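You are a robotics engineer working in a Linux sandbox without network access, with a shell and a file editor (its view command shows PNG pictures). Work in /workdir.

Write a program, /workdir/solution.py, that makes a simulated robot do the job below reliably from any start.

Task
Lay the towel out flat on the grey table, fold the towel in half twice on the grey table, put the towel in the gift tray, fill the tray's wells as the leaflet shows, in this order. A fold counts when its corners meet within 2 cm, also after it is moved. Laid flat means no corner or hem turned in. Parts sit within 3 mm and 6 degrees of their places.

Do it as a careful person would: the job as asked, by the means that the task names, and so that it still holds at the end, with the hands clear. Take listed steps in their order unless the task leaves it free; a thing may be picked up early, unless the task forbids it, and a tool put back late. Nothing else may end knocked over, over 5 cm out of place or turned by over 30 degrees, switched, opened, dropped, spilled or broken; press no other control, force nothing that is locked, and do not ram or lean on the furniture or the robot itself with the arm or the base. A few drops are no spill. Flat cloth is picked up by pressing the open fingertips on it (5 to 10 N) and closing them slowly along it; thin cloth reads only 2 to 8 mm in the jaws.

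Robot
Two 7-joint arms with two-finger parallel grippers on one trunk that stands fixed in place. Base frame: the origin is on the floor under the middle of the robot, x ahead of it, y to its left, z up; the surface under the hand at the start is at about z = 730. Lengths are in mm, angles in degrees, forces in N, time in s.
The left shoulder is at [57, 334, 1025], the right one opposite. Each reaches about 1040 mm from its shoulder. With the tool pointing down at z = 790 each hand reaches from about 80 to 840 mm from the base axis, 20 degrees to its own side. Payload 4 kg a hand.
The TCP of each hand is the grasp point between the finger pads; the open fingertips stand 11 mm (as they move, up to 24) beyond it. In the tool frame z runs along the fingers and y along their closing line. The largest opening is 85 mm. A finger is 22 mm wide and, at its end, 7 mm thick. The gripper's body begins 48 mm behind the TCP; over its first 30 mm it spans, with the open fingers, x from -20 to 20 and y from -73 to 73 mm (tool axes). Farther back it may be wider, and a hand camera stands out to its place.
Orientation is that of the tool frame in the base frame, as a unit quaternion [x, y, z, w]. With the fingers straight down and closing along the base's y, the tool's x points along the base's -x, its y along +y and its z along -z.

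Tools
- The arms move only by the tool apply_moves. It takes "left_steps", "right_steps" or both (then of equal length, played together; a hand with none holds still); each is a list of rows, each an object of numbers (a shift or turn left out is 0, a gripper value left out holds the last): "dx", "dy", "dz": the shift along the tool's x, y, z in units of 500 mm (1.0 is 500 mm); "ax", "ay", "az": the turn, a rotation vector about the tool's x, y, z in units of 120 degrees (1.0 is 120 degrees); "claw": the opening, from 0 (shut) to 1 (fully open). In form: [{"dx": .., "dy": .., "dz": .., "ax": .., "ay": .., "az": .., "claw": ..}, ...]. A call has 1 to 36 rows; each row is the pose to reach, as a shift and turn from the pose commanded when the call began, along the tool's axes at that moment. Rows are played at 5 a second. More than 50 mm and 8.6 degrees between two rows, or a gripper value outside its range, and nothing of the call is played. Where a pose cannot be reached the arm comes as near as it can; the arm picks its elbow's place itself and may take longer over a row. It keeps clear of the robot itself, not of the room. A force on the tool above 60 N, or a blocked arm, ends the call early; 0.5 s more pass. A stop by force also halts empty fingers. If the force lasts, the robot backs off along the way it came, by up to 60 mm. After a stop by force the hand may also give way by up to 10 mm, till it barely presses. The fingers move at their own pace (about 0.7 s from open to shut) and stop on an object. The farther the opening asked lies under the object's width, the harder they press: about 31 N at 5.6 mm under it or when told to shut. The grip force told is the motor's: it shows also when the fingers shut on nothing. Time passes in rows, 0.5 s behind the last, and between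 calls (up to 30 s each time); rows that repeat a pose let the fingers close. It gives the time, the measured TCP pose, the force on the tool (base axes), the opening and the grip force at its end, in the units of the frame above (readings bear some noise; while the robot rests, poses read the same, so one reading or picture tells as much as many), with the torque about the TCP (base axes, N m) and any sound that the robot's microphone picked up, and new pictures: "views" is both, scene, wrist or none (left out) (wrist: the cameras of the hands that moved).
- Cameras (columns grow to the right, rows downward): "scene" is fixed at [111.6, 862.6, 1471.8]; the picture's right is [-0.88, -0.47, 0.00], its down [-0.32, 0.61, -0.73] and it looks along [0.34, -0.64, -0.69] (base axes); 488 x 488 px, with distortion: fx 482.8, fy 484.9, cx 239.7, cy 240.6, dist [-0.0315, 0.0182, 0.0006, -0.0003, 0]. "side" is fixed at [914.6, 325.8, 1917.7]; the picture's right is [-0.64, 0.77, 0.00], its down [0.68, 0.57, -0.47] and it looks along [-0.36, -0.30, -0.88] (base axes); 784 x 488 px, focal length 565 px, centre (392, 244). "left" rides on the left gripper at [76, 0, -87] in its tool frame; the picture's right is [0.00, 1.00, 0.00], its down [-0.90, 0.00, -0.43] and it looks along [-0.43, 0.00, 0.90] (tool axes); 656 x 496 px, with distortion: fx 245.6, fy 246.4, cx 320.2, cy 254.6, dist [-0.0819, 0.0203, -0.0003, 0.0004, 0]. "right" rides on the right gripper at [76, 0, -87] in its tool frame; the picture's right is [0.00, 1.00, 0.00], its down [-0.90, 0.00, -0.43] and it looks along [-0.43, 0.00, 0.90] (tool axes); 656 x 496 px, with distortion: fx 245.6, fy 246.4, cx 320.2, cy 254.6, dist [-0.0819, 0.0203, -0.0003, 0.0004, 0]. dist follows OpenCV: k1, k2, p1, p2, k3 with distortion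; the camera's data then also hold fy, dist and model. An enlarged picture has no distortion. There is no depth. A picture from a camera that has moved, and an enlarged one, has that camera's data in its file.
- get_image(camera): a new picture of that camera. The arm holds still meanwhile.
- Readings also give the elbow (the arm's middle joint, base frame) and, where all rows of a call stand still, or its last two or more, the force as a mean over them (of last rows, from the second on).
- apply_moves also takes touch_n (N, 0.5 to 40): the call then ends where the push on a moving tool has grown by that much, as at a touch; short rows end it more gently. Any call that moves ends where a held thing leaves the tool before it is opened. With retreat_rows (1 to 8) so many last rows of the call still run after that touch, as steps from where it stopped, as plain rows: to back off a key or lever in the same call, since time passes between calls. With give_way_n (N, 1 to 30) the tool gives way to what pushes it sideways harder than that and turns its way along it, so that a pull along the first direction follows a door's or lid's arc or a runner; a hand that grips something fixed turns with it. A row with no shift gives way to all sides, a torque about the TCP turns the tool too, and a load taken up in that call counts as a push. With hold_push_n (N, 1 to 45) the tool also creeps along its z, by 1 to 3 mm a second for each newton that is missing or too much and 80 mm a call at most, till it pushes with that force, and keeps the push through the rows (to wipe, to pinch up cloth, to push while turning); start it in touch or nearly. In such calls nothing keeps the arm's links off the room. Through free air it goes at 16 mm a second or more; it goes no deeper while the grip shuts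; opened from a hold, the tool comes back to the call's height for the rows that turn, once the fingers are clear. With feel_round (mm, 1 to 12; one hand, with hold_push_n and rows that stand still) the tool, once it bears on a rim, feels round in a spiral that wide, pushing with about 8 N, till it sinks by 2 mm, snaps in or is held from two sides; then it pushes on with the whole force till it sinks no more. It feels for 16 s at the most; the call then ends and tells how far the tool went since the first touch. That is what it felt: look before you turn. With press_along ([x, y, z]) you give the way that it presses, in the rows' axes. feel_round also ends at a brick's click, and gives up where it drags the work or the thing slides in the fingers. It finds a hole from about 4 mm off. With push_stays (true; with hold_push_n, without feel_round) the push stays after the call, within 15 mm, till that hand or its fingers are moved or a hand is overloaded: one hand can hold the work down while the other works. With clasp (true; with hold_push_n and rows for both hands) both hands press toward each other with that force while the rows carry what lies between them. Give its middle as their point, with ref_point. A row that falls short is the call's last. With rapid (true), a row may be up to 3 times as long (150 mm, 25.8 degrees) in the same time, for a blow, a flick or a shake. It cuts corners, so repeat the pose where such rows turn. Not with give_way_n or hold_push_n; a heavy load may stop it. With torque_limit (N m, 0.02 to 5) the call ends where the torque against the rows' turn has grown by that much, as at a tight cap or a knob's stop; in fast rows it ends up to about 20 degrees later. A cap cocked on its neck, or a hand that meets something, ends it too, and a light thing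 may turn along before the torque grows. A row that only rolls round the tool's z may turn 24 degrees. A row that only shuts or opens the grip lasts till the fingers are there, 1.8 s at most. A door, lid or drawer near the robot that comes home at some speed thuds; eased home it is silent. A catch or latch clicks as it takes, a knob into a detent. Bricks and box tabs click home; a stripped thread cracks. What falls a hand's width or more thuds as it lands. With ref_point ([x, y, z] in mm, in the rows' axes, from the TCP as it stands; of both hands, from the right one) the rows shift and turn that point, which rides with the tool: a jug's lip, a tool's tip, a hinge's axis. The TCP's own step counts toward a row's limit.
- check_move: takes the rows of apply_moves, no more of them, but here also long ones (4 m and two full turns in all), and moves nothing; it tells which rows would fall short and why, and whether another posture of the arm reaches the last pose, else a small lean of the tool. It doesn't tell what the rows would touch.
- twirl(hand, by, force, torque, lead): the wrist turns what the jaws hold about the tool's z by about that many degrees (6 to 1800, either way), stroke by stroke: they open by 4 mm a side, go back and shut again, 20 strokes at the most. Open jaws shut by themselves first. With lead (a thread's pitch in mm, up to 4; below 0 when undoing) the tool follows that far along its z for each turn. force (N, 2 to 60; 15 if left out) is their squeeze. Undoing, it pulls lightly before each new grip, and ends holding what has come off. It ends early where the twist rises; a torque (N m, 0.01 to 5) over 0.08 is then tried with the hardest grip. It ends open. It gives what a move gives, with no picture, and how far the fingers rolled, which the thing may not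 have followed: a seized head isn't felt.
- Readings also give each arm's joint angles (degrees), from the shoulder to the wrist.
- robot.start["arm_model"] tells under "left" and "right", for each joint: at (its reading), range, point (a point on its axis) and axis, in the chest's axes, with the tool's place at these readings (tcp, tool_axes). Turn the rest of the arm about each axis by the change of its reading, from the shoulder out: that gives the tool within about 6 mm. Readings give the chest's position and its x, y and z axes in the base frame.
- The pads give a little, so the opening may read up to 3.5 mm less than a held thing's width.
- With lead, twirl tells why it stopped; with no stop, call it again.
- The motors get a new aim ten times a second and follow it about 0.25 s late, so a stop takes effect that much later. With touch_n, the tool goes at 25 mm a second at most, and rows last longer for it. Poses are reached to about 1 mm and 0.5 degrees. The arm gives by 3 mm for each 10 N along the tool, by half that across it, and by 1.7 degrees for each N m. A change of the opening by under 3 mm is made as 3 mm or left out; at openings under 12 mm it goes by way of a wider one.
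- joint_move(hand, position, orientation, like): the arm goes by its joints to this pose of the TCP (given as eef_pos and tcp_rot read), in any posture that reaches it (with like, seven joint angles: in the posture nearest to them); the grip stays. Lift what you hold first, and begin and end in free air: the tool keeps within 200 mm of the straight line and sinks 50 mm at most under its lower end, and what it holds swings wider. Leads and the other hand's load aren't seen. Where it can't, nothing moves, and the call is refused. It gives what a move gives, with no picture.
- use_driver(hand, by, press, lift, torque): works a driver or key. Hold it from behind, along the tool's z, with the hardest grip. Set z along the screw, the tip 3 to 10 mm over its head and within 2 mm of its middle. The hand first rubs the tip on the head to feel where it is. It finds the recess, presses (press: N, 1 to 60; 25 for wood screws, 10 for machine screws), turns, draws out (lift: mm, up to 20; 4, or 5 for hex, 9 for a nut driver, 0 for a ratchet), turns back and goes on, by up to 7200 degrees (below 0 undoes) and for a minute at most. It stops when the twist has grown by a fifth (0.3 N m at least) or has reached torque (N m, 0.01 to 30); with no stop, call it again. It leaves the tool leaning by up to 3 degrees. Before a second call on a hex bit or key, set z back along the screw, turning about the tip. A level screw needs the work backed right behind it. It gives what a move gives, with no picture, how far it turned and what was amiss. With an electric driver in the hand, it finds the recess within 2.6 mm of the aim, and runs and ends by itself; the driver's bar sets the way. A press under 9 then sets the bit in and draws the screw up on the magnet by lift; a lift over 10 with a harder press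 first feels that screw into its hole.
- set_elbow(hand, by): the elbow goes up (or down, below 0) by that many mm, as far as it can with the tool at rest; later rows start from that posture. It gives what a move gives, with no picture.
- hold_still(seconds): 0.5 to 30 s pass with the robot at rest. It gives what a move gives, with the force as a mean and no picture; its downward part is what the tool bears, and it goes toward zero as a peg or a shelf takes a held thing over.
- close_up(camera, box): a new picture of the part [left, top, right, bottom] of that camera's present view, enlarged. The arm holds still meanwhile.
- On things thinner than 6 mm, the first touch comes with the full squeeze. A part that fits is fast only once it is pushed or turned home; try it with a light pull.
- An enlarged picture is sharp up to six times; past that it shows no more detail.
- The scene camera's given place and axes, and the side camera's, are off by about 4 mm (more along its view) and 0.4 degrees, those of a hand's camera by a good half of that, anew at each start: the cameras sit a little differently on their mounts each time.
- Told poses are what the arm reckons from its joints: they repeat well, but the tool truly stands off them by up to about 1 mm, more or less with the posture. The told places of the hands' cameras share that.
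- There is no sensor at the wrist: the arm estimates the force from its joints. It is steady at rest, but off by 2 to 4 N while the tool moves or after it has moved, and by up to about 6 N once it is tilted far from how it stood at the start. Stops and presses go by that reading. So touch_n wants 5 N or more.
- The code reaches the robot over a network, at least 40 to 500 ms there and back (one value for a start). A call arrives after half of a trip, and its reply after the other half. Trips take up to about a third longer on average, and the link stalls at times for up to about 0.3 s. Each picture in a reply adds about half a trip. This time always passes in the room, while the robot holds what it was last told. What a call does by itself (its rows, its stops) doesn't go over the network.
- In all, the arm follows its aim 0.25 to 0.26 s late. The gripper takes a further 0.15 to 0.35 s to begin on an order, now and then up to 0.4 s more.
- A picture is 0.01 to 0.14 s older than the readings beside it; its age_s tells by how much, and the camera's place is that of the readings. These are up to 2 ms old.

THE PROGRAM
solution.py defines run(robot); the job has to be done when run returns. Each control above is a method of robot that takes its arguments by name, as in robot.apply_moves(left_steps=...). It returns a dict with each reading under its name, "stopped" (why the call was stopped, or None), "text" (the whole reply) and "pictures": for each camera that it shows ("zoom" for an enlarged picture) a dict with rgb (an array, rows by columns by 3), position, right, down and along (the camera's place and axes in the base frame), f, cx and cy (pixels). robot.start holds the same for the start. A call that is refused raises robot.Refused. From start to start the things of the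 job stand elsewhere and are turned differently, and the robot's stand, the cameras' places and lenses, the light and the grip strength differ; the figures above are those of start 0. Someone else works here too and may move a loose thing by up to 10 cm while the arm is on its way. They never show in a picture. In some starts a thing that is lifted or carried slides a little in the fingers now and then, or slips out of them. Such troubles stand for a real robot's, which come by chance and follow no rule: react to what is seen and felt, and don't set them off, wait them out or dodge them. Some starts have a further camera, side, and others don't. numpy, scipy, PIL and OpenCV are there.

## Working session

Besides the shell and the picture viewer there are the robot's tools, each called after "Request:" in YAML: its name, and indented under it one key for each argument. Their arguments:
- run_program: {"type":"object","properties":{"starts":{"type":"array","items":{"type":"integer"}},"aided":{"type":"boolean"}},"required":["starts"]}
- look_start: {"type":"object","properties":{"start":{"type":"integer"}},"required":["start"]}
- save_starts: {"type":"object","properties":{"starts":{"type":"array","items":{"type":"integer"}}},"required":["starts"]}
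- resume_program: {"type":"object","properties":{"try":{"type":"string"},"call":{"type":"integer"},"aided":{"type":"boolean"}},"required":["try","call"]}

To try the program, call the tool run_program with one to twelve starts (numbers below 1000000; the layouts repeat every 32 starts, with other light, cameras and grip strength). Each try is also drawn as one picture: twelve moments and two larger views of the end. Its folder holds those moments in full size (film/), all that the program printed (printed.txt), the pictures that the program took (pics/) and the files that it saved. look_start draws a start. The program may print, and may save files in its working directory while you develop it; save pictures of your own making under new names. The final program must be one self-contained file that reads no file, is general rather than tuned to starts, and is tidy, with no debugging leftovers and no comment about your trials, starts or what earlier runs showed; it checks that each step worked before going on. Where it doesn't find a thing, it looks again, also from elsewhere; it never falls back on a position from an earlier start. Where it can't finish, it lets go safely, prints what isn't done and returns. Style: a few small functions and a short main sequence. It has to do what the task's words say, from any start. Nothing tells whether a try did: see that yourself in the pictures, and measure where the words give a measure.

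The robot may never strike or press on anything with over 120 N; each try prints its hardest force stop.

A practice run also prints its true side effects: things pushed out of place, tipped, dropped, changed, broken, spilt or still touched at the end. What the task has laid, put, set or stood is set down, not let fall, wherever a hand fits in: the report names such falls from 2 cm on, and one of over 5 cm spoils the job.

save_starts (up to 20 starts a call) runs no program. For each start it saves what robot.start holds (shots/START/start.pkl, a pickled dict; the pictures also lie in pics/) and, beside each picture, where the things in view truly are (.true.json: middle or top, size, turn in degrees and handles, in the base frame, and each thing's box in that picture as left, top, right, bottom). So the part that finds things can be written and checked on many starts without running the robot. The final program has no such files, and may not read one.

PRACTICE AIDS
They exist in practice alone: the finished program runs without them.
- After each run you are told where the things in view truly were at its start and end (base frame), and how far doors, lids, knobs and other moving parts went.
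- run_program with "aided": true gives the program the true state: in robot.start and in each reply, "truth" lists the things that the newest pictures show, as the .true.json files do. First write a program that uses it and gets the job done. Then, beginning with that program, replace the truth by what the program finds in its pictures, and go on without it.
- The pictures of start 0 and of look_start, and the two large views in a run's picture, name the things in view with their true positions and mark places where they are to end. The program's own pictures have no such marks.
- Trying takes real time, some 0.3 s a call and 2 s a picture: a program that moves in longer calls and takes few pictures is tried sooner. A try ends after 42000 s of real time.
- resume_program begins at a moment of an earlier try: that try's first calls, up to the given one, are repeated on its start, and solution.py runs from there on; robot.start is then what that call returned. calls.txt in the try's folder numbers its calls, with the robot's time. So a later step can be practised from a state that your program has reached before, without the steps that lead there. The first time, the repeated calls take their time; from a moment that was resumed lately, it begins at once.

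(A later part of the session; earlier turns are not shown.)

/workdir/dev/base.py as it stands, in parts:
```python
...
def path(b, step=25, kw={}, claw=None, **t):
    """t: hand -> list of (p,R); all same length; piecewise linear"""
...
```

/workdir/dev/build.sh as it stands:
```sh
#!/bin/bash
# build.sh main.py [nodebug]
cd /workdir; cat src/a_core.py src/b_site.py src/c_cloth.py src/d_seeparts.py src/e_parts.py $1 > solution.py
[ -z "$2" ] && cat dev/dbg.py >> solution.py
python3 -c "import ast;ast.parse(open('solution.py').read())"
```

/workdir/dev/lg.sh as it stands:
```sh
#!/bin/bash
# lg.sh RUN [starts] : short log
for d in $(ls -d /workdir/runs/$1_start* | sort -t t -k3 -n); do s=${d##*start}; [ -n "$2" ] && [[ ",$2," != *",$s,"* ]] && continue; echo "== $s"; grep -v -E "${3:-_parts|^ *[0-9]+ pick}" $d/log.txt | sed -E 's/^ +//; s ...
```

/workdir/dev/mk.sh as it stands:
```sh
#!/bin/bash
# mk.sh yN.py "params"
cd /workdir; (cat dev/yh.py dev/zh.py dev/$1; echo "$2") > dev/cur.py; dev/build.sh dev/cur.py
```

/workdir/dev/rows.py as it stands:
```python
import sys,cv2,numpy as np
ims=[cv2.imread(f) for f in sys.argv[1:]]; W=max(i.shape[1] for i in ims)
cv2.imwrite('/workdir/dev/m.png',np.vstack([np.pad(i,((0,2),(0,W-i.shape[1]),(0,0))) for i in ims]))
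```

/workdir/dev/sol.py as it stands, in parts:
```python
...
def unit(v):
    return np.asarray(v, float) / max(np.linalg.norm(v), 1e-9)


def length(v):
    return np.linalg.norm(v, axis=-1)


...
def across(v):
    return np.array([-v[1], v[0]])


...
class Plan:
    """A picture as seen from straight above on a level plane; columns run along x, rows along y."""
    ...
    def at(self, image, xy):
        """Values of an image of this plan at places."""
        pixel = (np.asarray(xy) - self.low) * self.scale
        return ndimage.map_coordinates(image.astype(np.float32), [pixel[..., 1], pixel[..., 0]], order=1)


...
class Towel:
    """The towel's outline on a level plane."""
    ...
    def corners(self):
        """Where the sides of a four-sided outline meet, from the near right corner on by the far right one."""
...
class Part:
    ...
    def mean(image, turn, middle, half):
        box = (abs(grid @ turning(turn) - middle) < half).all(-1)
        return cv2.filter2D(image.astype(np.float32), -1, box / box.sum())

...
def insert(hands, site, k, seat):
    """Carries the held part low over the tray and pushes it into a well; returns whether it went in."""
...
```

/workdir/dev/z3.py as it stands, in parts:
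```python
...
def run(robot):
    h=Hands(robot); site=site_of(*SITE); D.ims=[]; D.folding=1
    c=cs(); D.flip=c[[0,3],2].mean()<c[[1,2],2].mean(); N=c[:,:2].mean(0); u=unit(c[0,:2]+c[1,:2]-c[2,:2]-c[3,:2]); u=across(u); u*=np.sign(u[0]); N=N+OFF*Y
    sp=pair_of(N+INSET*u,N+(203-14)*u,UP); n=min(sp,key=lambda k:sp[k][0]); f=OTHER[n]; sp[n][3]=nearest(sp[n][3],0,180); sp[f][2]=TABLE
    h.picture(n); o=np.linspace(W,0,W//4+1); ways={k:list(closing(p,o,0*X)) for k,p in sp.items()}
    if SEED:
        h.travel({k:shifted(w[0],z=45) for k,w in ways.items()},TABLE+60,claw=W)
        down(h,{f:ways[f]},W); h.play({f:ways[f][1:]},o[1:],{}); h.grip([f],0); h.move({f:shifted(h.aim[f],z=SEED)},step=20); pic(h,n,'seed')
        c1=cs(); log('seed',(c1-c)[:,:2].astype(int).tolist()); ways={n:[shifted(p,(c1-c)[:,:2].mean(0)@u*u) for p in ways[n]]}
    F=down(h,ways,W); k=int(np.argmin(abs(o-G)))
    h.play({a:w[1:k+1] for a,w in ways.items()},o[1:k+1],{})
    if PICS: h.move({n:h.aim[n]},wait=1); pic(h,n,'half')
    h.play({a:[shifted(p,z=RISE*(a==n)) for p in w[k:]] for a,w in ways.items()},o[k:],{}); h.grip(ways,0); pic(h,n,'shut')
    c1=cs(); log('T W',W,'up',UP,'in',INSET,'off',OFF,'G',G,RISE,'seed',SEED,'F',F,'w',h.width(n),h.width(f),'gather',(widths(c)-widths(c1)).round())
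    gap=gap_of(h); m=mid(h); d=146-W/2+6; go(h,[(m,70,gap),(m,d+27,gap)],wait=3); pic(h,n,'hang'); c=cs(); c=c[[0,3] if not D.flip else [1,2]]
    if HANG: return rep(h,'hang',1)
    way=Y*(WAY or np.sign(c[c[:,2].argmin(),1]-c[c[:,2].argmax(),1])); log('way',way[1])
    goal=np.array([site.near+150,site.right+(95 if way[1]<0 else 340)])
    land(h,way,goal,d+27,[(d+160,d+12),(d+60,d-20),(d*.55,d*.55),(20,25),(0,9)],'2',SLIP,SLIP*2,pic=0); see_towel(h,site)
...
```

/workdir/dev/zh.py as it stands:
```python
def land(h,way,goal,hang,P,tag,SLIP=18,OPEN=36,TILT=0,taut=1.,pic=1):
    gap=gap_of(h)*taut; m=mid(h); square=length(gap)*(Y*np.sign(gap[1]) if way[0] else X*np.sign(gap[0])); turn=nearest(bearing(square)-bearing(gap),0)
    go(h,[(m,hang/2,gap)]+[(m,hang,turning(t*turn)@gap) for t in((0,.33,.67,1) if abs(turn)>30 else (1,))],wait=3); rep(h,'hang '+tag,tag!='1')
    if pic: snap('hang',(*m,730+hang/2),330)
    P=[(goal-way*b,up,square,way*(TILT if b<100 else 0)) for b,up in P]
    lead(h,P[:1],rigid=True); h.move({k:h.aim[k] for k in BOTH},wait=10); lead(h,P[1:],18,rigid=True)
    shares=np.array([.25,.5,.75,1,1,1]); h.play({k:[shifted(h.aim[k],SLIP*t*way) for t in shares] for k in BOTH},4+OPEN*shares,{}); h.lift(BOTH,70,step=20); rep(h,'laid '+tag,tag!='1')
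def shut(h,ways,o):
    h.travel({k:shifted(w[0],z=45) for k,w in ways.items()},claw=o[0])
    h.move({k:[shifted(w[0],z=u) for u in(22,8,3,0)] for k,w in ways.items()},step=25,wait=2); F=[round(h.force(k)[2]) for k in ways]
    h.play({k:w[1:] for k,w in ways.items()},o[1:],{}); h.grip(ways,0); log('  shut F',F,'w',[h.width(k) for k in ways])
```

Request:
resume_program:
  try: "050_start6"
  call: 127
  aided: true

```text
start 6: the program ran to its end; ended at 346 s after 15 calls; force stops 0; side effects: guest towel is still touched; picture: runs/079_start6/film.png
truly, at the start (base frame, mm): towel middle [497.0, -68.0, 756.0], its own corners [[511.0, 44.0, 731.0], [452.0, -47.0, 731.0], [393.0, -111.0, 743.0], [596.0, -40.0, 731.0]], 21% lying open; grey table top [565.0, -45.0, 730.0], turned -90.0 degrees; gift tray top [425.0, -349.0, 735.0], turned -90.0 degrees; cedar block middle [326.0, 319.0, 752.0], turned -8.0 degrees; cedar block middle [380.0, 304.0, 752.0], turned 8.0 degrees; soap bar middle [298.0, 372.0, 752.0], turned 112.0 degrees; teal mending spool middle [658.0, 248.0, 753.0], turned 84.0 degrees; yellow mending spool middle [512.0, 356.0, 753.0], turned -8.0 degrees; cream mending spool middle [717.0, 111.0, 753.0], turned 107.0 degrees; gift tray leaflet middle [734.0, -264.0, 863.0], turned -79.0 degrees; gift tray middle [425.0, -375.0, 745.0], turned -90.0 degrees
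truly, at the end (base frame, mm): towel middle [425.0, -44.0, 823.0], its own corners [[326.0, -28.0, 766.0], [330.0, -50.0, 771.0], [334.0, -53.0, 732.0], [332.0, -55.0, 768.0]], 9% lying open; grey table top [565.0, -45.0, 730.0], turned -90.0 degrees; gift tray top [425.0, -349.0, 735.0], turned -90.0 degrees; cedar block middle [391.0, 387.0, 752.0], turned 3.0 degrees; cedar block middle [570.0, 417.0, 752.0], turned 23.0 degrees; soap bar middle [298.0, 372.0, 752.0], turned 112.0 degrees; teal mending spool middle [658.0, 248.0, 753.0], turned 84.0 degrees; yellow mending spool middle [512.0, 356.0, 753.0], turned -8.0 degrees; cream mending spool middle [717.0, 111.0, 753.0], turned 107.0 degrees; gift tray leaflet middle [734.0, -264.0, 863.0], turned -79.0 degrees; gift tray middle [425.0, -375.0, 745.0], turned -90.0 degrees
```

```bash
cd /workdir; dev/lg.sh 079; dev/mk.sh z3.py "W=84;OFF=-4"
```

```text
== 6
339 T W 84 up 0 in 12 off 4 G 20 0 seed 0 F [6,9] w 7.6 5.6 gather [77.0,68.0]
344 L hang 4,-18,7 1,4,12 -3,6,-27 -1,9,9 max 42 w 5.6 5.2
344 END real 128
```

Request:
resume_program:
  try: "050_start6"
  call: 127
  aided: true

```text
start 6: the program ran to its end; ended at 348 s after 15 calls; force stops 0; side effects: guest towel is still touched; picture: runs/080_start6/film.png
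truly, at the start (base frame, mm): towel middle [497.0, -68.0, 756.0], its own corners [[511.0, 44.0, 731.0], [452.0, -47.0, 731.0], [393.0, -111.0, 743.0], [596.0, -40.0, 731.0]], 21% lying open; grey table top [565.0, -45.0, 730.0], turned -90.0 degrees; gift tray top [425.0, -349.0, 735.0], turned -90.0 degrees; cedar block middle [326.0, 319.0, 752.0], turned -8.0 degrees; cedar block middle [380.0, 304.0, 752.0], turned 8.0 degrees; soap bar middle [298.0, 372.0, 752.0], turned 112.0 degrees; teal mending spool middle [658.0, 248.0, 753.0], turned 84.0 degrees; yellow mending spool middle [512.0, 356.0, 753.0], turned -8.0 degrees; cream mending spool middle [717.0, 111.0, 753.0], turned 107.0 degrees; gift tray leaflet middle [734.0, -264.0, 863.0], turned -79.0 degrees; gift tray middle [425.0, -375.0, 745.0], turned -90.0 degrees
truly, at the end (base frame, mm): towel middle [427.0, -53.0, 820.0], its own corners [[323.0, -38.0, 749.0], [331.0, -61.0, 752.0], [334.0, -60.0, 745.0], [332.0, -65.0, 764.0]], 7% lying open; grey table top [565.0, -45.0, 730.0], turned -90.0 degrees; gift tray top [425.0, -349.0, 735.0], turned -90.0 degrees; cedar block middle [391.0, 387.0, 752.0], turned 3.0 degrees; cedar block middle [570.0, 417.0, 752.0], turned 23.0 degrees; soap bar middle [298.0, 372.0, 752.0], turned 112.0 degrees; teal mending spool middle [658.0, 248.0, 753.0], turned 84.0 degrees; yellow mending spool middle [512.0, 356.0, 753.0], turned -8.0 degrees; cream mending spool middle [717.0, 111.0, 753.0], turned 107.0 degrees; gift tray leaflet middle [734.0, -264.0, 863.0], turned -79.0 degrees; gift tray middle [425.0, -375.0, 745.0], turned -90.0 degrees
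```

```bash
cd /workdir; dev/lg.sh 080; python3 dev/rows.py runs/079_*/m.jpg runs/080_*/m.jpg
```

```text
== 6
339 T W 84 up 0 in 12 off -4 G 20 0 seed 0 F [7,7] w 8.8 10.4 gather [74.0,68.0]
345 L hang 7,-19,-4 -1,6,0 -4,5,-8 -2,9,12 max 32 w 8.8 10.4
345 END real 134
```

View /workdir/dev/m.png

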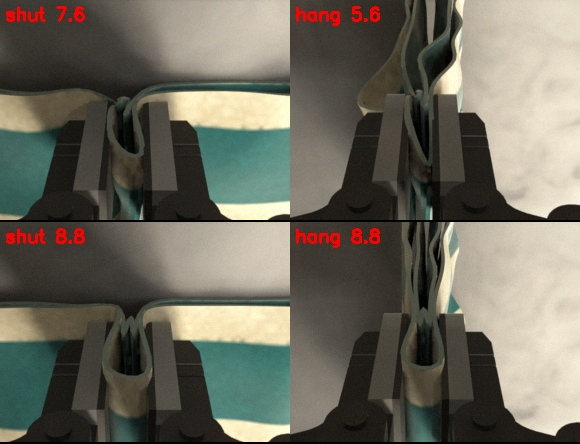

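```bash
cd /workdir; cat > dev/se.py <<'EOF'
import sys,glob,pickle; sys.path.insert(0,'/workdir/dev')
from sol import *
def top_ends(T,a,b):
    """how far the top layer's first pale band stops short of the two corners"""
    u=unit(b-a); out=np.arange(-12,length(b-a)+12,.5); v=-across(u)
    res=[]
    pale=T.mask&~T.teal
    for end,way in((a,u),(b,-u)):
        grid=end+np.arange(-12,60,.5)[:,None,None]*way+np.arange(-4,52)[:,None]*v
        P=ndimage.uniform_filter1d(T.plan.at(pale,grid),5,axis=1); M=ndimage.uniform_filter1d(T.plan.at(T.mask,grid),5,axis=1)
        k=np.argmax(P[64:100].mean(0)[:46]-.004*np.arange(46))
        res.append(((P[:100,k]<.5).sum()*.5-12,(M[:100,6:50].mean(1)<.5).sum()*.5-12,k-4))
    return np.array(res)
seen=set(); ims=[]
for f in sorted(sum([glob.glob(f'/workdir/runs/{r}_*/s*_towel.pkl') for r in sys.argv[1:]],[])):
    d=pickle.load(open(f,'rb')); t=[t for t in d['truth'] or [] if t['name']=='towel']
    if not t or len(d['args'])>2 or not .45<t[0]['lies_open']<.56: continue
    c=np.array(t[0]['own_corners'])
    if max(length(c[0]-c[1]),length(c[2]-c[3]))>25: continue
    T=Towel(d['cam'],*d['args']); q=T.corners(); key=(f[14:26],c.tobytes())
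    u=unit(q[3]-q[0]); top,low=(c[[0,3]],c[[1,2]]) if c[[0,3],2].mean()>c[[1,2],2].mean() else (c[[1,2]],c[[0,3]])
    m=(q[0]+q[3])/2; r=top_ends(T,q[0],q[3]); tc=(r[0,0]-r[1,0])/2
    print(f[14:-10],'true top %.1f low %.1f'%((top[:,:2].mean(0)-m)@u,(low[:,:2].mean(0)-m)@u),'| s %.1f est %.1f'%((top-low)[:,:2].mean(0)@u,2*tc),r.tolist(),'w %.0f'%length(q[3]-q[0]))
    if key not in seen:
        seen.add(key); ims.append(np.vstack([Plan(d['cam'],p-(15,25),p+(65,25),733,1.5).rgb[...,::-1] for p in q[[0,3]]]))
cv2.imwrite('/workdir/dev/m.png',np.vstack([np.hstack([i[:150,:120] for i in (ims+[ims[0]*0]*9)[k:k+9]]) for k in range(0,len(ims),9)]))
EOF
python3 dev/se.py 046 049 050 058 | cut -c1-150
```

```text
046_start19/s03 true top 0.7 low 1.3 | s -0.6 est 0.5 [[3.0, 0.0, 3.0], [2.5, 0.5, 5.0]] w 295
049_start0/s26 true top -5.3 low 6.7 | s -11.9 est -11.5 [[-0.5, -0.5, 33.0], [11.0, 1.0, 32.0]] w 303
049_start0/s27 true top -7.7 low 4.3 | s -11.9 est -10.5 [[0.0, -0.5, 32.0], [10.5, 1.0, 32.0]] w 303
049_start0/s28 true top -5.5 low 6.5 | s -11.9 est -10.0 [[-1.0, -0.5, 32.0], [9.0, 0.0, 32.0]] w 301
049_start11/s18 true top -3.9 low -2.3 | s -1.6 est -5.5 [[0.0, -0.5, 3.0], [5.5, 0.5, 3.0]] w 298
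049_start11/s19 true top -5.1 low -3.5 | s -1.6 est -3.0 [[1.5, 0.0, 3.0], [4.5, 0.0, 3.0]] w 298
049_start11/s20 true top 1.7 low 3.3 | s -1.6 est -5.0 [[-0.5, -0.5, 3.0], [4.5, 0.0, 4.0]] w 298
049_start2/s28 true top -1.2 low 9.0 | s -10.2 est -3.5 [[2.5, 1.0, 2.0], [6.0, -0.5, 2.0]] w 306
049_start2/s29 true top -4.3 low 5.7 | s -10.1 est -6.5 [[0.5, 0.5, 2.0], [7.0, 1.0, 2.0]] w 306
049_start2/s30 true top -3.8 low 6.3 | s -10.1 est -7.0 [[0.5, 0.5, 2.0], [7.5, 1.0, 2.0]] w 305
049_start23/s35 true top -2.0 low 0.6 | s -2.5 est -2.5 [[0.5, 0.5, 30.0], [3.0, 0.0, 30.0]] w 299
049_start23/s36 true top -0.8 low 1.7 | s -2.5 est 0.5 [[0.0, 0.5, 30.0], [-0.5, -0.5, 31.0]] w 296
049_start23/s37 true top -1.0 low 1.5 | s -2.5 est -3.0 [[0.5, 0.5, 29.0], [3.5, -1.0, 31.0]] w 298
049_start9/s19 true top -7.5 low -0.1 | s -7.4 est -3.0 [[1.5, 0.5, 30.0], [4.5, 0.0, 32.0]] w 301
049_start9/s20 true top -5.3 low 2.1 | s -7.4 est -4.0 [[1.5, 0.5, 31.0], [5.5, 1.0, 32.0]] w 301
049_start9/s21 true top -5.7 low 1.7 | s -7.4 est -5.0 [[1.5, 0.5, 30.0], [6.5, 0.5, 32.0]] w 303
049_start9/s59 true top -5.0 low -1.5 | s -3.5 est -2.5 [[2.5, 1.5, 4.0], [5.0, 0.5, 4.0]] w 296
049_start9/s60 true top -2.1 low 1.3 | s -3.5 est -4.0 [[1.0, 0.5, 3.0], [5.0, -0.5, 3.0]] w 294
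049_start9/s61 true top -2.9 low 0.6 | s -3.5 est -2.0 [[2.0, 0.5, 3.0], [4.0, 0.0, 4.0]] w 295
050_start0/s14 true top 3.6 low -1.1 | s 4.7 est -5.5 [[3.5, 1.0, 5.0], [9.0, 3.0, 3.0]] w 300
050_start0/s15 true top 0.4 low -4.1 | s 4.6 est -9.5 [[1.0, -0.5, 3.0], [10.5, 3.5, 3.0]] w 299
050_start0/s16 true top 2.7 low -1.9 | s 4.6 est -7.0 [[2.5, 0.0, 3.0], [9.5, 2.5, 2.0]] w 299
050_start0/s37 true top -4.1 low 7.8 | s -12.0 est -11.0 [[0.0, 1.0, 3.0], [11.0, 0.5, 7.0]] w 307
050_start0/s38 true top -6.3 low 5.6 | s -11.9 est -8.0 [[1.0, 1.0, 2.0], [9.0, 0.0, 5.0]] w 305
050_start0/s39 true top -4.7 low 7.2 | s -11.9 est -11.5 [[1.0, 1.5, 2.0], [12.5, 0.0, 5.0]] w 308
050_start12/s13 true top 2.5 low -4.5 | s 7.0 est 0.0 [[-0.5, 0.5, 33.0], [-0.5, -0.5, 34.0]] w 300
050_start12/s14 true top 2.9 low -4.1 | s 7.0 est 3.0 [[2.5, 1.0, 32.0], [-0.5, -0.5, 33.0]] w 301
050_start12/s15 true top -1.0 low -8.0 | s 7.0 est 0.5 [[0.0, 0.0, 32.0], [-0.5, -0.5, 34.0]] w 299
050_start12/s31 true top -1.9 low 4.0 | s -5.9 est -5.0 [[3.0, 1.0, 3.0], [8.0, 1.0, 2.0]] w 302
050_start12/s32 true top -2.5 low 3.5 | s -5.9 est -5.0 [[2.5, 1.0, 3.0], [7.5, 1.0, 2.0]] w 301
050_start12/s33 true top -5.1 low 0.9 | s -5.9 est -7.5 [[3.0, 1.0, 2.0], [10.5, 1.0, 2.0]] w 302
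050_start13/s29 true top 4.3 low 1.8 | s 2.5 est 3.0 [[4.0, 1.0, 33.0], [1.0, 0.0, 32.0]] w 299
050_start13/s30 true top 3.0 low 0.5 | s 2.5 est 4.5 [[5.5, 0.5, 33.0], [1.0, 0.0, 31.0]] w 298
050_start13/s31 true top 1.2 low -1.3 | s 2.5 est -1.0 [[0.0, 0.5, 32.0], [1.0, 0.0, 32.0]] w 298
050_start15/s24 true top 0.1 low 5.1 | s -5.0 est -3.0 [[0.5, 1.0, 32.0], [3.5, 0.5, 32.0]] w 302
050_start15/s25 true top 1.9 low 6.9 | s -5.0 est 0.5 [[0.5, 0.5, 32.0], [0.0, 0.0, 32.0]] w 300
050_start15/s26 true top -2.3 low 2.7 | s -5.0 est -2.0 [[1.0, 1.5, 32.0], [3.0, 0.0, 32.0]] w 303
050_start15/s53 true top 7.7 low 0.2 | s 7.5 est 12.0 [[10.5, 1.0, 34.0], [-1.5, -1.5, 33.0]] w 300
050_start15/s54 true top 9.2 low 1.7 | s 7.5 est 12.0 [[11.5, 0.5, 33.0], [-0.5, -0.5, 33.0]] w 300
050_start15/s55 true top 5.2 low -2.3 | s 7.5 est 9.5 [[9.0, 1.0, 33.0], [-0.5, -0.5, 34.0]] w 300
050_start6/s16 true top 0.9 low -5.1 | s 6.0 est 11.5 [[11.0, 0.5, 2.0], [-0.5, 0.5, 3.0]] w 302
050_start6/s17 true top 3.0 low -3.0 | s 6.0 est 9.0 [[9.0, 0.5, 2.0], [0.0, 0.0, 3.0]] w 302
050_start6/s18 true top 3.6 low -2.4 | s 6.0 est 11.0 [[10.5, 0.5, 3.0], [-0.5, 0.5, 3.0]] w 300
050_start6/s33 true top -7.3 low -1.3 | s -6.0 est -5.0 [[0.5, -1.0, 32.0], [5.5, 0.5, 32.0]] w 301
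050_start6/s34 true top -5.1 low 0.9 | s -6.0 est -4.0 [[0.5, -0.5, 33.0], [4.5, 0.5, 32.0]] w 301
050_start6/s35 true top -4.5 low 1.5 | s -6.0 est -6.5 [[0.5, -1.0, 32.0], [7.0, 1.0, 32.0]] w 301
058_start6/s03 true top 2.1 low -6.4 | s 8.5 est 16.0 [[16.5, -0.5, 1.0], [0.5, 1.0, 3.0]] w 303
058_start6/s04 true top 4.8 low -3.7 | s 8.5 est 10.0 [[10.5, 0.5, 2.0], [0.5, 0.5, 4.0]] w 304
058_start6/s05 true top 5.2 low -3.3 | s 8.5 est 9.0 [[9.5, 0.5, 3.0], [0.5, 1.5, 3.0]] w 303
```

View /workdir/dev/m.png

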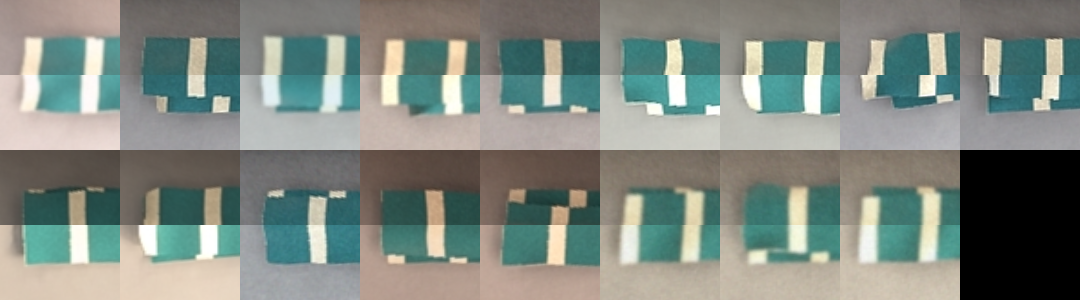

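```bash
cd /workdir; sed -i "s/ways={n:\[shifted(p,(c1-c)\[:,:2\].mean(0)@u\*u) for p in ways\[n\]\]}/ways={n:[shifted(p,FOLLOW*u) for p in ways[n]]}/; s/PICS=0;/FOLLOW=4;PICS=0;/" dev/z3.py; dev/mk.sh z3.py "W=84;OFF=4;SEED=20;PICS=1;G=48"
```

```text
(no output)
```

Request:
resume_program:
  try: "050_start6"
  call: 127
  aided: true

```text
start 6: the program ran to its end; ended at 362 s after 25 calls; force stops 0; side effects: guest towel is still touched; picture: runs/081_start6/film.png
truly, at the start (base frame, mm): towel middle [497.0, -68.0, 756.0], its own corners [[511.0, 44.0, 731.0], [452.0, -47.0, 731.0], [393.0, -111.0, 743.0], [596.0, -40.0, 731.0]], 21% lying open; grey table top [565.0, -45.0, 730.0], turned -90.0 degrees; gift tray top [425.0, -349.0, 735.0], turned -90.0 degrees; cedar block middle [326.0, 319.0, 752.0], turned -8.0 degrees; cedar block middle [380.0, 304.0, 752.0], turned 8.0 degrees; soap bar middle [298.0, 372.0, 752.0], turned 112.0 degrees; teal mending spool middle [658.0, 248.0, 753.0], turned 84.0 degrees; yellow mending spool middle [512.0, 356.0, 753.0], turned -8.0 degrees; cream mending spool middle [717.0, 111.0, 753.0], turned 107.0 degrees; gift tray leaflet middle [734.0, -264.0, 863.0], turned -79.0 degrees; gift tray middle [425.0, -375.0, 745.0], turned -90.0 degrees
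truly, at the end (base frame, mm): towel middle [429.0, -46.0, 822.0], its own corners [[333.0, -29.0, 755.0], [344.0, -52.0, 753.0], [328.0, -56.0, 748.0], [329.0, -63.0, 769.0]], 7% lying open; grey table top [565.0, -45.0, 730.0], turned -90.0 degrees; gift tray top [425.0, -349.0, 735.0], turned -90.0 degrees; cedar block middle [391.0, 387.0, 752.0], turned 3.0 degrees; cedar block middle [570.0, 417.0, 752.0], turned 23.0 degrees; soap bar middle [298.0, 372.0, 752.0], turned 112.0 degrees; teal mending spool middle [658.0, 248.0, 753.0], turned 84.0 degrees; yellow mending spool middle [512.0, 356.0, 753.0], turned -8.0 degrees; cream mending spool middle [717.0, 111.0, 753.0], turned 107.0 degrees; gift tray leaflet middle [734.0, -264.0, 863.0], turned -79.0 degrees; gift tray middle [425.0, -375.0, 745.0], turned -90.0 degrees
```

```bash
cd /workdir; dev/lg.sh 081; dev/mk.sh z3.py "W=84;OFF=-9;PICS=1;G=48"
```

```text
== 6
338 seed [[28,-4],[25,-5],[27,2],[26,3]]
355 T W 84 up 0 in 12 off 4 G 48 0 seed 20 F [9] w 4.3 3.2 gather [86.0,74.0]
360 L hang 0,-21,-1 -10,2,-3 6,6,-8 5,13,13 max 36 w 4.0 3.2
360 END real 238
```

Request:
resume_program:
  try: "050_start6"
  call: 127
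  aided: true

```text
start 6: the program ran to its end; ended at 348 s after 17 calls; force stops 0; side effects: guest towel is still touched; picture: runs/082_start6/film.png
truly, at the start (base frame, mm): towel middle [497.0, -68.0, 756.0], its own corners [[511.0, 44.0, 731.0], [452.0, -47.0, 731.0], [393.0, -111.0, 743.0], [596.0, -40.0, 731.0]], 21% lying open; grey table top [565.0, -45.0, 730.0], turned -90.0 degrees; gift tray top [425.0, -349.0, 735.0], turned -90.0 degrees; cedar block middle [326.0, 319.0, 752.0], turned -8.0 degrees; cedar block middle [380.0, 304.0, 752.0], turned 8.0 degrees; soap bar middle [298.0, 372.0, 752.0], turned 112.0 degrees; teal mending spool middle [658.0, 248.0, 753.0], turned 84.0 degrees; yellow mending spool middle [512.0, 356.0, 753.0], turned -8.0 degrees; cream mending spool middle [717.0, 111.0, 753.0], turned 107.0 degrees; gift tray leaflet middle [734.0, -264.0, 863.0], turned -79.0 degrees; gift tray middle [425.0, -375.0, 745.0], turned -90.0 degrees
truly, at the end (base frame, mm): towel middle [427.0, -57.0, 821.0], its own corners [[326.0, -41.0, 749.0], [331.0, -66.0, 753.0], [333.0, -66.0, 747.0], [332.0, -70.0, 766.0]], 7% lying open; grey table top [565.0, -45.0, 730.0], turned -90.0 degrees; gift tray top [425.0, -349.0, 735.0], turned -90.0 degrees; cedar block middle [391.0, 387.0, 752.0], turned 3.0 degrees; cedar block middle [570.0, 417.0, 752.0], turned 23.0 degrees; soap bar middle [298.0, 372.0, 752.0], turned 112.0 degrees; teal mending spool middle [658.0, 248.0, 753.0], turned 84.0 degrees; yellow mending spool middle [512.0, 356.0, 753.0], turned -8.0 degrees; cream mending spool middle [717.0, 111.0, 753.0], turned 107.0 degrees; gift tray leaflet middle [734.0, -264.0, 863.0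], turned -79.0 degrees; gift tray middle [425.0, -375.0, 745.0], turned -90.0 degrees
```

```bash
cd /workdir; dev/lg.sh 082; python3 dev/rows.py runs/081_*/m.jpg runs/082_*/m.jpg
```

```text
== 6
341 T W 84 up 0 in 12 off -9 G 48 0 seed 0 F [7,7] w 9.5 4.3 gather [72.0,68.0]
346 L hang 4,-20,-5 0,5,-1 -2,5,-7 -1,9,12 max 34 w 9.2 4.3
346 END real 145
```

View /workdir/dev/m.png

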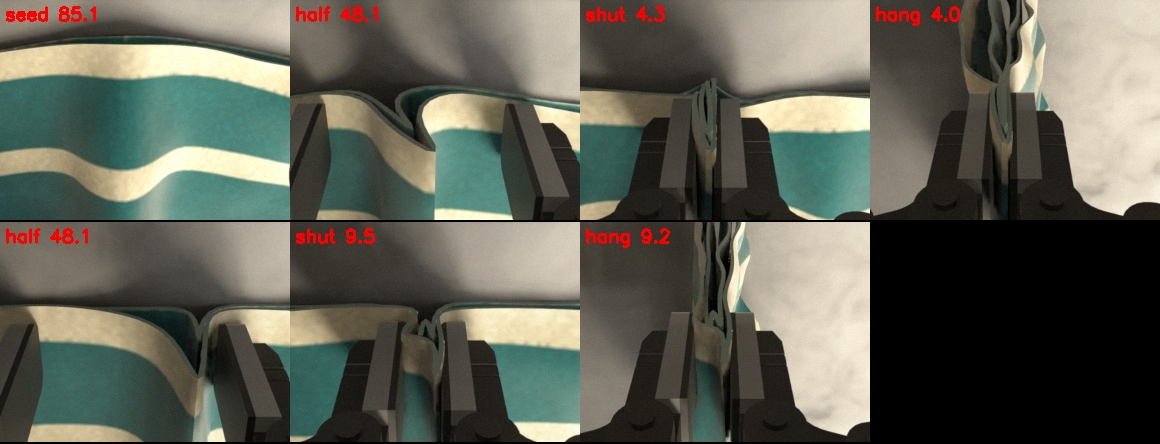

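```bash
cd /workdir; wc -l src/*; cat src/a_core.py
```

```text
  325 src/a_core.py
  118 src/b_site.py
  397 src/c_cloth.py
  143 src/d_seeparts.py
  289 src/e_parts.py
   36 src/f_main.py
 1308 total
"""Lays the towel out, folds it twice, puts it in the gift tray and fills the tray's wells.

Lengths are in mm and angles in degrees, in the base frame. A pose is the array
[x, y, z, yaw, lean along x, lean along y] of a hand whose fingers point down; its
place is that of the shut fingertips.
"""
import itertools

import cv2
import numpy as np
from scipy import ndimage, optimize
from scipy.spatial.transform import Rotation

BOTH = ("left", "right")
OTHER = {"left": "right", "right": "left"}
SIDE = {"left": 1, "right": -1}
SHOULDER = {"left": np.array([57, 334, 1025]), "right": np.array([57, -334, 1025])}
REACH = (265, 722)           # from the shoulder to the wrist's middle
UPPER_ARM, FOREARM, WRIST_BEND = 420, 314, 113
TIP = 24.5                   # from the TCP to the shut fingertips
WRIST = 310 + TIP            # from the wrist's middle to the shut fingertips
CAMERA = (76, 87 + TIP)      # a hand's camera stands this far beside and behind them
FINGER = ((13, (41, 52), 100), (15, (41, 72), 62), (21, (41, 76), 45))   # half width, y span, z from the camera
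ELBOW_UP = [0, 20, 0, 80, 0, 80, 0]
TABLE = 730
X, Y = np.array([1., 0.]), np.array([0., 1.])


class Failed(Exception):
    """A step did not work out."""


# ---------------------------------------------------------------- geometry

def unit(v):
    return np.asarray(v, float) / max(np.linalg.norm(v), 1e-9)


def length(v):
    return np.linalg.norm(v, axis=-1)


def heading(angle):
    return np.array([np.cos(np.radians(angle)), np.sin(np.radians(angle))])


def bearing(v):
    return np.degrees(np.arctan2(v[1], v[0]))


def across(v):
    return np.array([-v[1], v[0]])


def turning(angle):
    return np.array([heading(angle), heading(angle + 90)]).T


def nearest(angle, to, period=360):
    """The angle, less whole periods, that is nearest to another."""
    return to + (angle - to + period / 2) % period - period / 2


def pose(xy, z, yaw=0., lean=(0., 0.)):
    return np.array([xy[0], xy[1], z, yaw, lean[0], lean[1]], float)


def shifted(p, xy=(0, 0), z=0):
    return p + pose(xy, z)


def leaning(lean):
    return Rotation.from_rotvec([lean[1], -lean[0], 0], degrees=True)


def axes(p):
    """The tool's x, y and z at a pose, as columns."""
    turn = leaning(p[4:]) * Rotation.from_euler("z", p[3], degrees=True)
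    return turn.as_matrix() @ np.diag([-1., 1., -1.])


def reaches(hand, p):
    """Whether the arm gets to a pose with its elbow up and its wrist not bent to the limit."""
    wrist = p[:3] - WRIST * axes(p)[:, 2] - SHOULDER[hand]
    out, far = length(wrist[:2]), length(wrist)
    if out < REACH[0] or far > REACH[1]:
        return False
    slope = np.arctan2(wrist[2], out) - np.arccos((FOREARM ** 2 + far ** 2 - UPPER_ARM ** 2) / (2 * FOREARM * far))
    return np.append(np.cos(slope) * unit(wrist[:2]), np.sin(slope)) @ axes(p)[:, 2] > np.cos(np.radians(WRIST_BEND))


def in_reach(hand, p, way=None):
    """The pose, leaning no more than the arm needs to get there (along a given way, or radially)."""
    way = unit(p[:2] - SHOULDER[hand][:2]) if way is None else way
    leans = (p + pose((0, 0), 0, 0, way * angle) for angle in sorted(range(-44, 45, 2), key=abs))
    return next((q for q in leans if reaches(hand, q)), p)


def easy_yaw(hand, xy):
    """The yaw in the middle of the wrist's range, with the camera facing away from the shoulder."""
    return bearing(np.subtract(xy[:2], SHOULDER[hand][:2])) + 180 * SIDE[hand]


def maximise(score, start, step):
    options = {"initial_simplex": np.vstack([start, start + step * np.eye(len(start))]), "xatol": .02, "maxfev": 400}
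    return optimize.minimize(lambda v: -score(v), start, method="Nelder-Mead", options=options).x


# ---------------------------------------------------------------- pictures

def project(cam, points):
    """Pixels of points in a picture."""
    v = np.asarray(points, float) - cam["position"]
    depth = np.maximum(v @ cam["along"], 1)
    x, y = v @ cam["right"] / depth, v @ cam["down"] / depth
    k1, k2 = cam.get("dist", (0, 0))[:2]
    r2 = x * x + y * y
    gain = 1 + k1 * r2 + k2 * r2 * r2
    return np.stack([cam["cx"] + cam["f"] * gain * x, cam["cy"] + cam.get("fy", cam["f"]) * gain * y], -1)


def shades(cam, image, xy, z):
    """Values of an image made from a picture, at places on a level plane."""
    pixel = project(cam, np.column_stack([xy, np.broadcast_to(z, len(xy))]))
    return ndimage.map_coordinates(image, pixel.T[::-1], order=1, mode="nearest")


def past_fingers(cam):
    """The pixels of a hand's picture that its open fingers leave free."""
    free = np.ones(cam["rgb"].shape[:2], np.uint8)
    tool = np.array([[0, -.9, -.43], [1, 0, 0], [0, -.43, .9]]) @ [cam["right"], cam["down"], cam["along"]]
    for side in (1, -1):
        finger = [(x * half - CAMERA[0], y * side, z) for half, ys, z in FINGER for x in (1, -1) for y in ys]
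        cv2.fillConvexPoly(free, cv2.convexHull(project(cam, cam["position"] + finger @ tool).astype(np.int32)), 0)
    return free


class Plan:
    """A picture as seen from straight above on a level plane; columns run along x, rows along y."""

    def __init__(self, cam, low, high, z, scale=1.):
        self.cam, self.low, self.z, self.scale = cam, np.asarray(low, float), z, scale
        x, y = np.meshgrid(*(np.arange(a, b, 1 / scale) for a, b in zip(low, high)))
        self.xy = np.dstack([x, y])
        pixel = project(cam, np.dstack([x, y, np.full_like(x, z)])).astype(np.float32)
        self.rgb = cv2.remap(cam["rgb"], pixel, None, cv2.INTER_LINEAR, borderMode=cv2.BORDER_REPLICATE)
        self.seen = cv2.remap(past_fingers(cam), pixel, None, cv2.INTER_NEAREST) > 0

    def places(self, pixels):
        return self.low + np.reshape(pixels, (-1, 2)) / self.scale

    def shows_whole(self, patch):
        return not (morph(np.pad(patch, 1), cv2.MORPH_DILATE, 2) & ~np.pad(self.seen, 1)).any()

    def at(self, image, xy):
        """Values of an image of this plan at places."""
        pixel = (np.asarray(xy) - self.low) * self.scale
        return ndimage.map_coordinates(image.astype(np.float32), [pixel[..., 1], pixel[..., 0]], order=1)


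def tints(rgb, grey=None):
    """Log brightness, and the log of red and blue over green, all against the table's grey."""
    r, g, b = np.moveaxis(np.log(blurred(rgb, .8) + 6), -1, 0)
    maps = np.array([g, r - g, b - g])
    if grey is None:
        grey = (abs(maps[1]) < .3) & (abs(maps[2]) < .3) & (g > np.log(50))
    return maps - np.median(maps[:, grey], axis=1)[:, None, None]


def blurred(image, sigma):
    return cv2.GaussianBlur(image.astype(np.float32), (0, 0), sigma)


def disc(radius):
    return cv2.getStructuringElement(cv2.MORPH_ELLIPSE, (2 * int(radius) + 1,) * 2)


def morph(image, operation, radius):
    if image.dtype == bool:
        return cv2.morphologyEx(image.astype(np.uint8), operation, disc(radius)) > 0
    return cv2.morphologyEx(image, operation, disc(radius))


def blobs(mask, least=1):
    """The connected patches of a mask, largest first."""
    count, labels, stats, _ = cv2.connectedComponentsWithStats(mask.astype(np.uint8))
    order = sorted(range(1, count), key=lambda i: -stats[i, cv2.CC_STAT_AREA])
    return [labels == i for i in order[:12] if stats[i, cv2.CC_STAT_AREA] >= least]


def outline(mask):
    found, _ = cv2.findContours(mask.astype(np.uint8), cv2.RETR_EXTERNAL, cv2.CHAIN_APPROX_NONE)
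    return max(found, key=cv2.contourArea)[:, 0]


# ---------------------------------------------------------------- the robot

class Hands:
    """Moves the two hands through poses and takes pictures with their cameras."""

    def __init__(self, robot):
        self.robot, self.now = robot, robot.start
        self.aim, self.lens = {}, {}
        for hand in BOTH:
            wrist_turn = SIDE[hand] * self.now[hand + "_joint angles"][6]
            self.aim[hand] = self.measured(hand, easy_yaw(hand, self.now[hand + "_eef_pos"]) - wrist_turn)

    def untwist(self):
        """Brings arms whose shoulders have wound backward into the usual posture."""
        for hand in BOTH:
            swing, bend = self.now[hand + "_joint angles"][:2]
            if bend < 0 or abs(swing) > 110:
                self.lift([hand], max(1, TABLE + 340 - self.aim[hand][2]))
                place = [400, float(np.clip(self.aim[hand][1] * SIDE[hand], 300, 650) * SIDE[hand]), TABLE + 380]
                try:
                    self.now = self.robot.joint_move(hand=hand, position=place, orientation=[1, 0, 0, 0], like=ELBOW_UP)
                except self.robot.Refused as refusal:
                    print(f"The {hand} arm keeps its posture: {refusal}")
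                self.aim[hand] = self.measured(hand, 180 * SIDE[hand])

    def measured(self, hand, near_yaw):
        turn = Rotation.from_quat(self.now[hand + "_tcp_rot"])
        z = turn.apply([0, 0, 1])
        lean = unit(z[:2]) * np.degrees(np.arccos(np.clip(-z[2], -1, 1)))
        yaw = bearing((leaning(lean).inv() * turn).apply([-1, 0, 0]))
        return np.array([*(self.now[hand + "_eef_pos"] + TIP * z), nearest(yaw, near_yaw), *lean])

    def width(self, hand):
        return self.now[hand + "_width"]

    def force(self, hand):
        return np.array(self.now[hand + "_contact_force"])

    def move(self, ways, step=45, claw=None, wait=0, **options):
        """Leads hands through their lists of poses in step; returns why they stopped early, or None."""
        ways = {hand: np.vstack([self.aim[hand], way]) for hand, way in ways.items()}
        rows = {hand: [] for hand in ways}
        for k in range(1, max(map(len, ways.values()), default=0)):
            legs = [way[k] - way[k - 1] for way in ways.values()]
            count = max(max(length(d[:3]) / step, length(d[3:]) / 8) for d in legs)
            for hand, way in ways.items():
                rows[hand] += list(np.linspace(way[k - 1], way[k], max(1, int(np.ceil(count))) + 1)[1:])
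        rows = {hand: part + part[-1:] * wait for hand, part in rows.items()}
        for first in range(0, max(map(len, rows.values()), default=0), 36):
            stopped = self.play({hand: part[first:first + 36] for hand, part in rows.items()}, claw, options)
            if stopped:
                return stopped

    def play(self, rows, claw, options):
        steps = {hand + "_steps": [self.row(hand, p, opening) for p, opening in zip(part, np.broadcast_to(claw, len(part)))]
                 for hand, part in rows.items()}
        self.now = self.robot.apply_moves(**steps, **options)
        reached = {hand: self.measured(hand, (self.aim[hand][3] + part[-1][3]) / 2) for hand, part in rows.items()}
        off = [reached[hand] - part[-1] for hand, part in rows.items()]
        short = any(length(d[:3]) > 12 or length(d[3:]) > 4 for d in off)
        astray = self.now["stopped"] or short or "hold_push_n" in options
        self.aim.update(reached if astray else {hand: part[-1] for hand, part in rows.items()})
        return self.now["stopped"] or ("fell short" if short else None)

    def row(self, hand, p, claw):
        frame = axes(self.aim[hand])
        shift = frame.T @ (p[:3] - self.aim[hand][:3] - TIP * (axes(p) - frame)[:, 2]) / 500
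        turn = Rotation.from_matrix(frame.T @ axes(p)).as_rotvec(degrees=True) / 120
        row = dict(zip(("dx", "dy", "dz", "ax", "ay", "az"), map(float, [*shift, *turn])))
        return row if claw is None else {**row, "claw": min(1., float(claw) / 85)}

    def grip(self, which, claw):
        """Opens or shuts the fingers and waits till they stand still."""
        self.move({hand: self.aim[hand] for hand in which}, claw=claw, wait=3)
        for _ in range(3):
            before = [self.width(hand) for hand in which]
            if all(abs(width - claw) < 4 for width in before):
                return
            self.move({hand: self.aim[hand] for hand in which})
            if np.allclose(before, [self.width(hand) for hand in which], atol=.5):
                return

    def lift(self, which, by, **options):
        return self.move({hand: in_reach(hand, shifted(self.aim[hand], z=by)) for hand in which}, **options)

    def out_of_way(self, hand, y):
        """The goal, if it needs one, that takes the other hand clear of a hand at this y."""
        other = OTHER[hand]
        aside = in_reach(other, pose((380, y + 420 * SIDE[other]), TABLE + 290, 180 * SIDE[other]))
        return {other: aside} if (self.aim[other][1] - y) * SIDE[other] < 380 else {}

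    def travel(self, goals, height=TABLE + 110, claw=None):
        """Up to a safe height, over to the goals and down to them; a hand with no goal stands aside."""
        if len(goals) == 1:
            (hand, goal), = goals.items()
            goals = {**goals, **self.out_of_way(hand, goal[1])}
        ways = {}
        for hand, goal in goals.items():
            start = self.aim[hand]
            ways[hand] = [in_reach(hand, shifted(start, z=max(0, height - start[2]))),
                          in_reach(hand, shifted(goal, z=max(0, height - goal[2]))), goal]
        return self.move(ways, claw=claw)

    def look(self, hand, low, high, height, z=TABLE, turn=0):
        """An enlarged picture of a rectangle from a camera this high above the table."""
        self.untwist()
        yaw = 180 * SIDE[hand] + turn
        xy = np.add(low, high) / 2 + (CAMERA[0] - .15 * height) * heading(yaw)
        self.travel({hand: in_reach(hand, pose(xy, TABLE + height - CAMERA[1], yaw))}, claw=85)
        return self.zoom(hand, low, high, z)

    def picture(self, hand):
        cam = self.robot.get_image(camera=hand)["pictures"][hand]
        self.lens[hand] = cam, self.measured(hand, 0)
        return cam

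    def zoom(self, hand, low, high, z):
        """An enlarged picture of a level rectangle."""
        if hand not in self.lens:
            self.picture(hand)
        cam, then = self.lens[hand]
        here = self.measured(hand, 0)
        corners = np.array([[x, y, z] for x in (low[0], high[0]) for y in (low[1], high[1])])
        pixels = project(cam, (corners - here[:3]) @ axes(here) @ axes(then).T + then[:3])
        size = np.array(cam["rgb"].shape[1::-1])
        half = size * min(.5, max(np.ptp(pixels, axis=0) / size) / 2)
        middle = np.clip((pixels.min(0) + pixels.max(0)) / 2, half, size - half)
        box = [int(v) for v in (*(middle - half), *(middle + half))]
        return self.robot.close_up(camera=hand, box=box)["pictures"]["zoom"]
```

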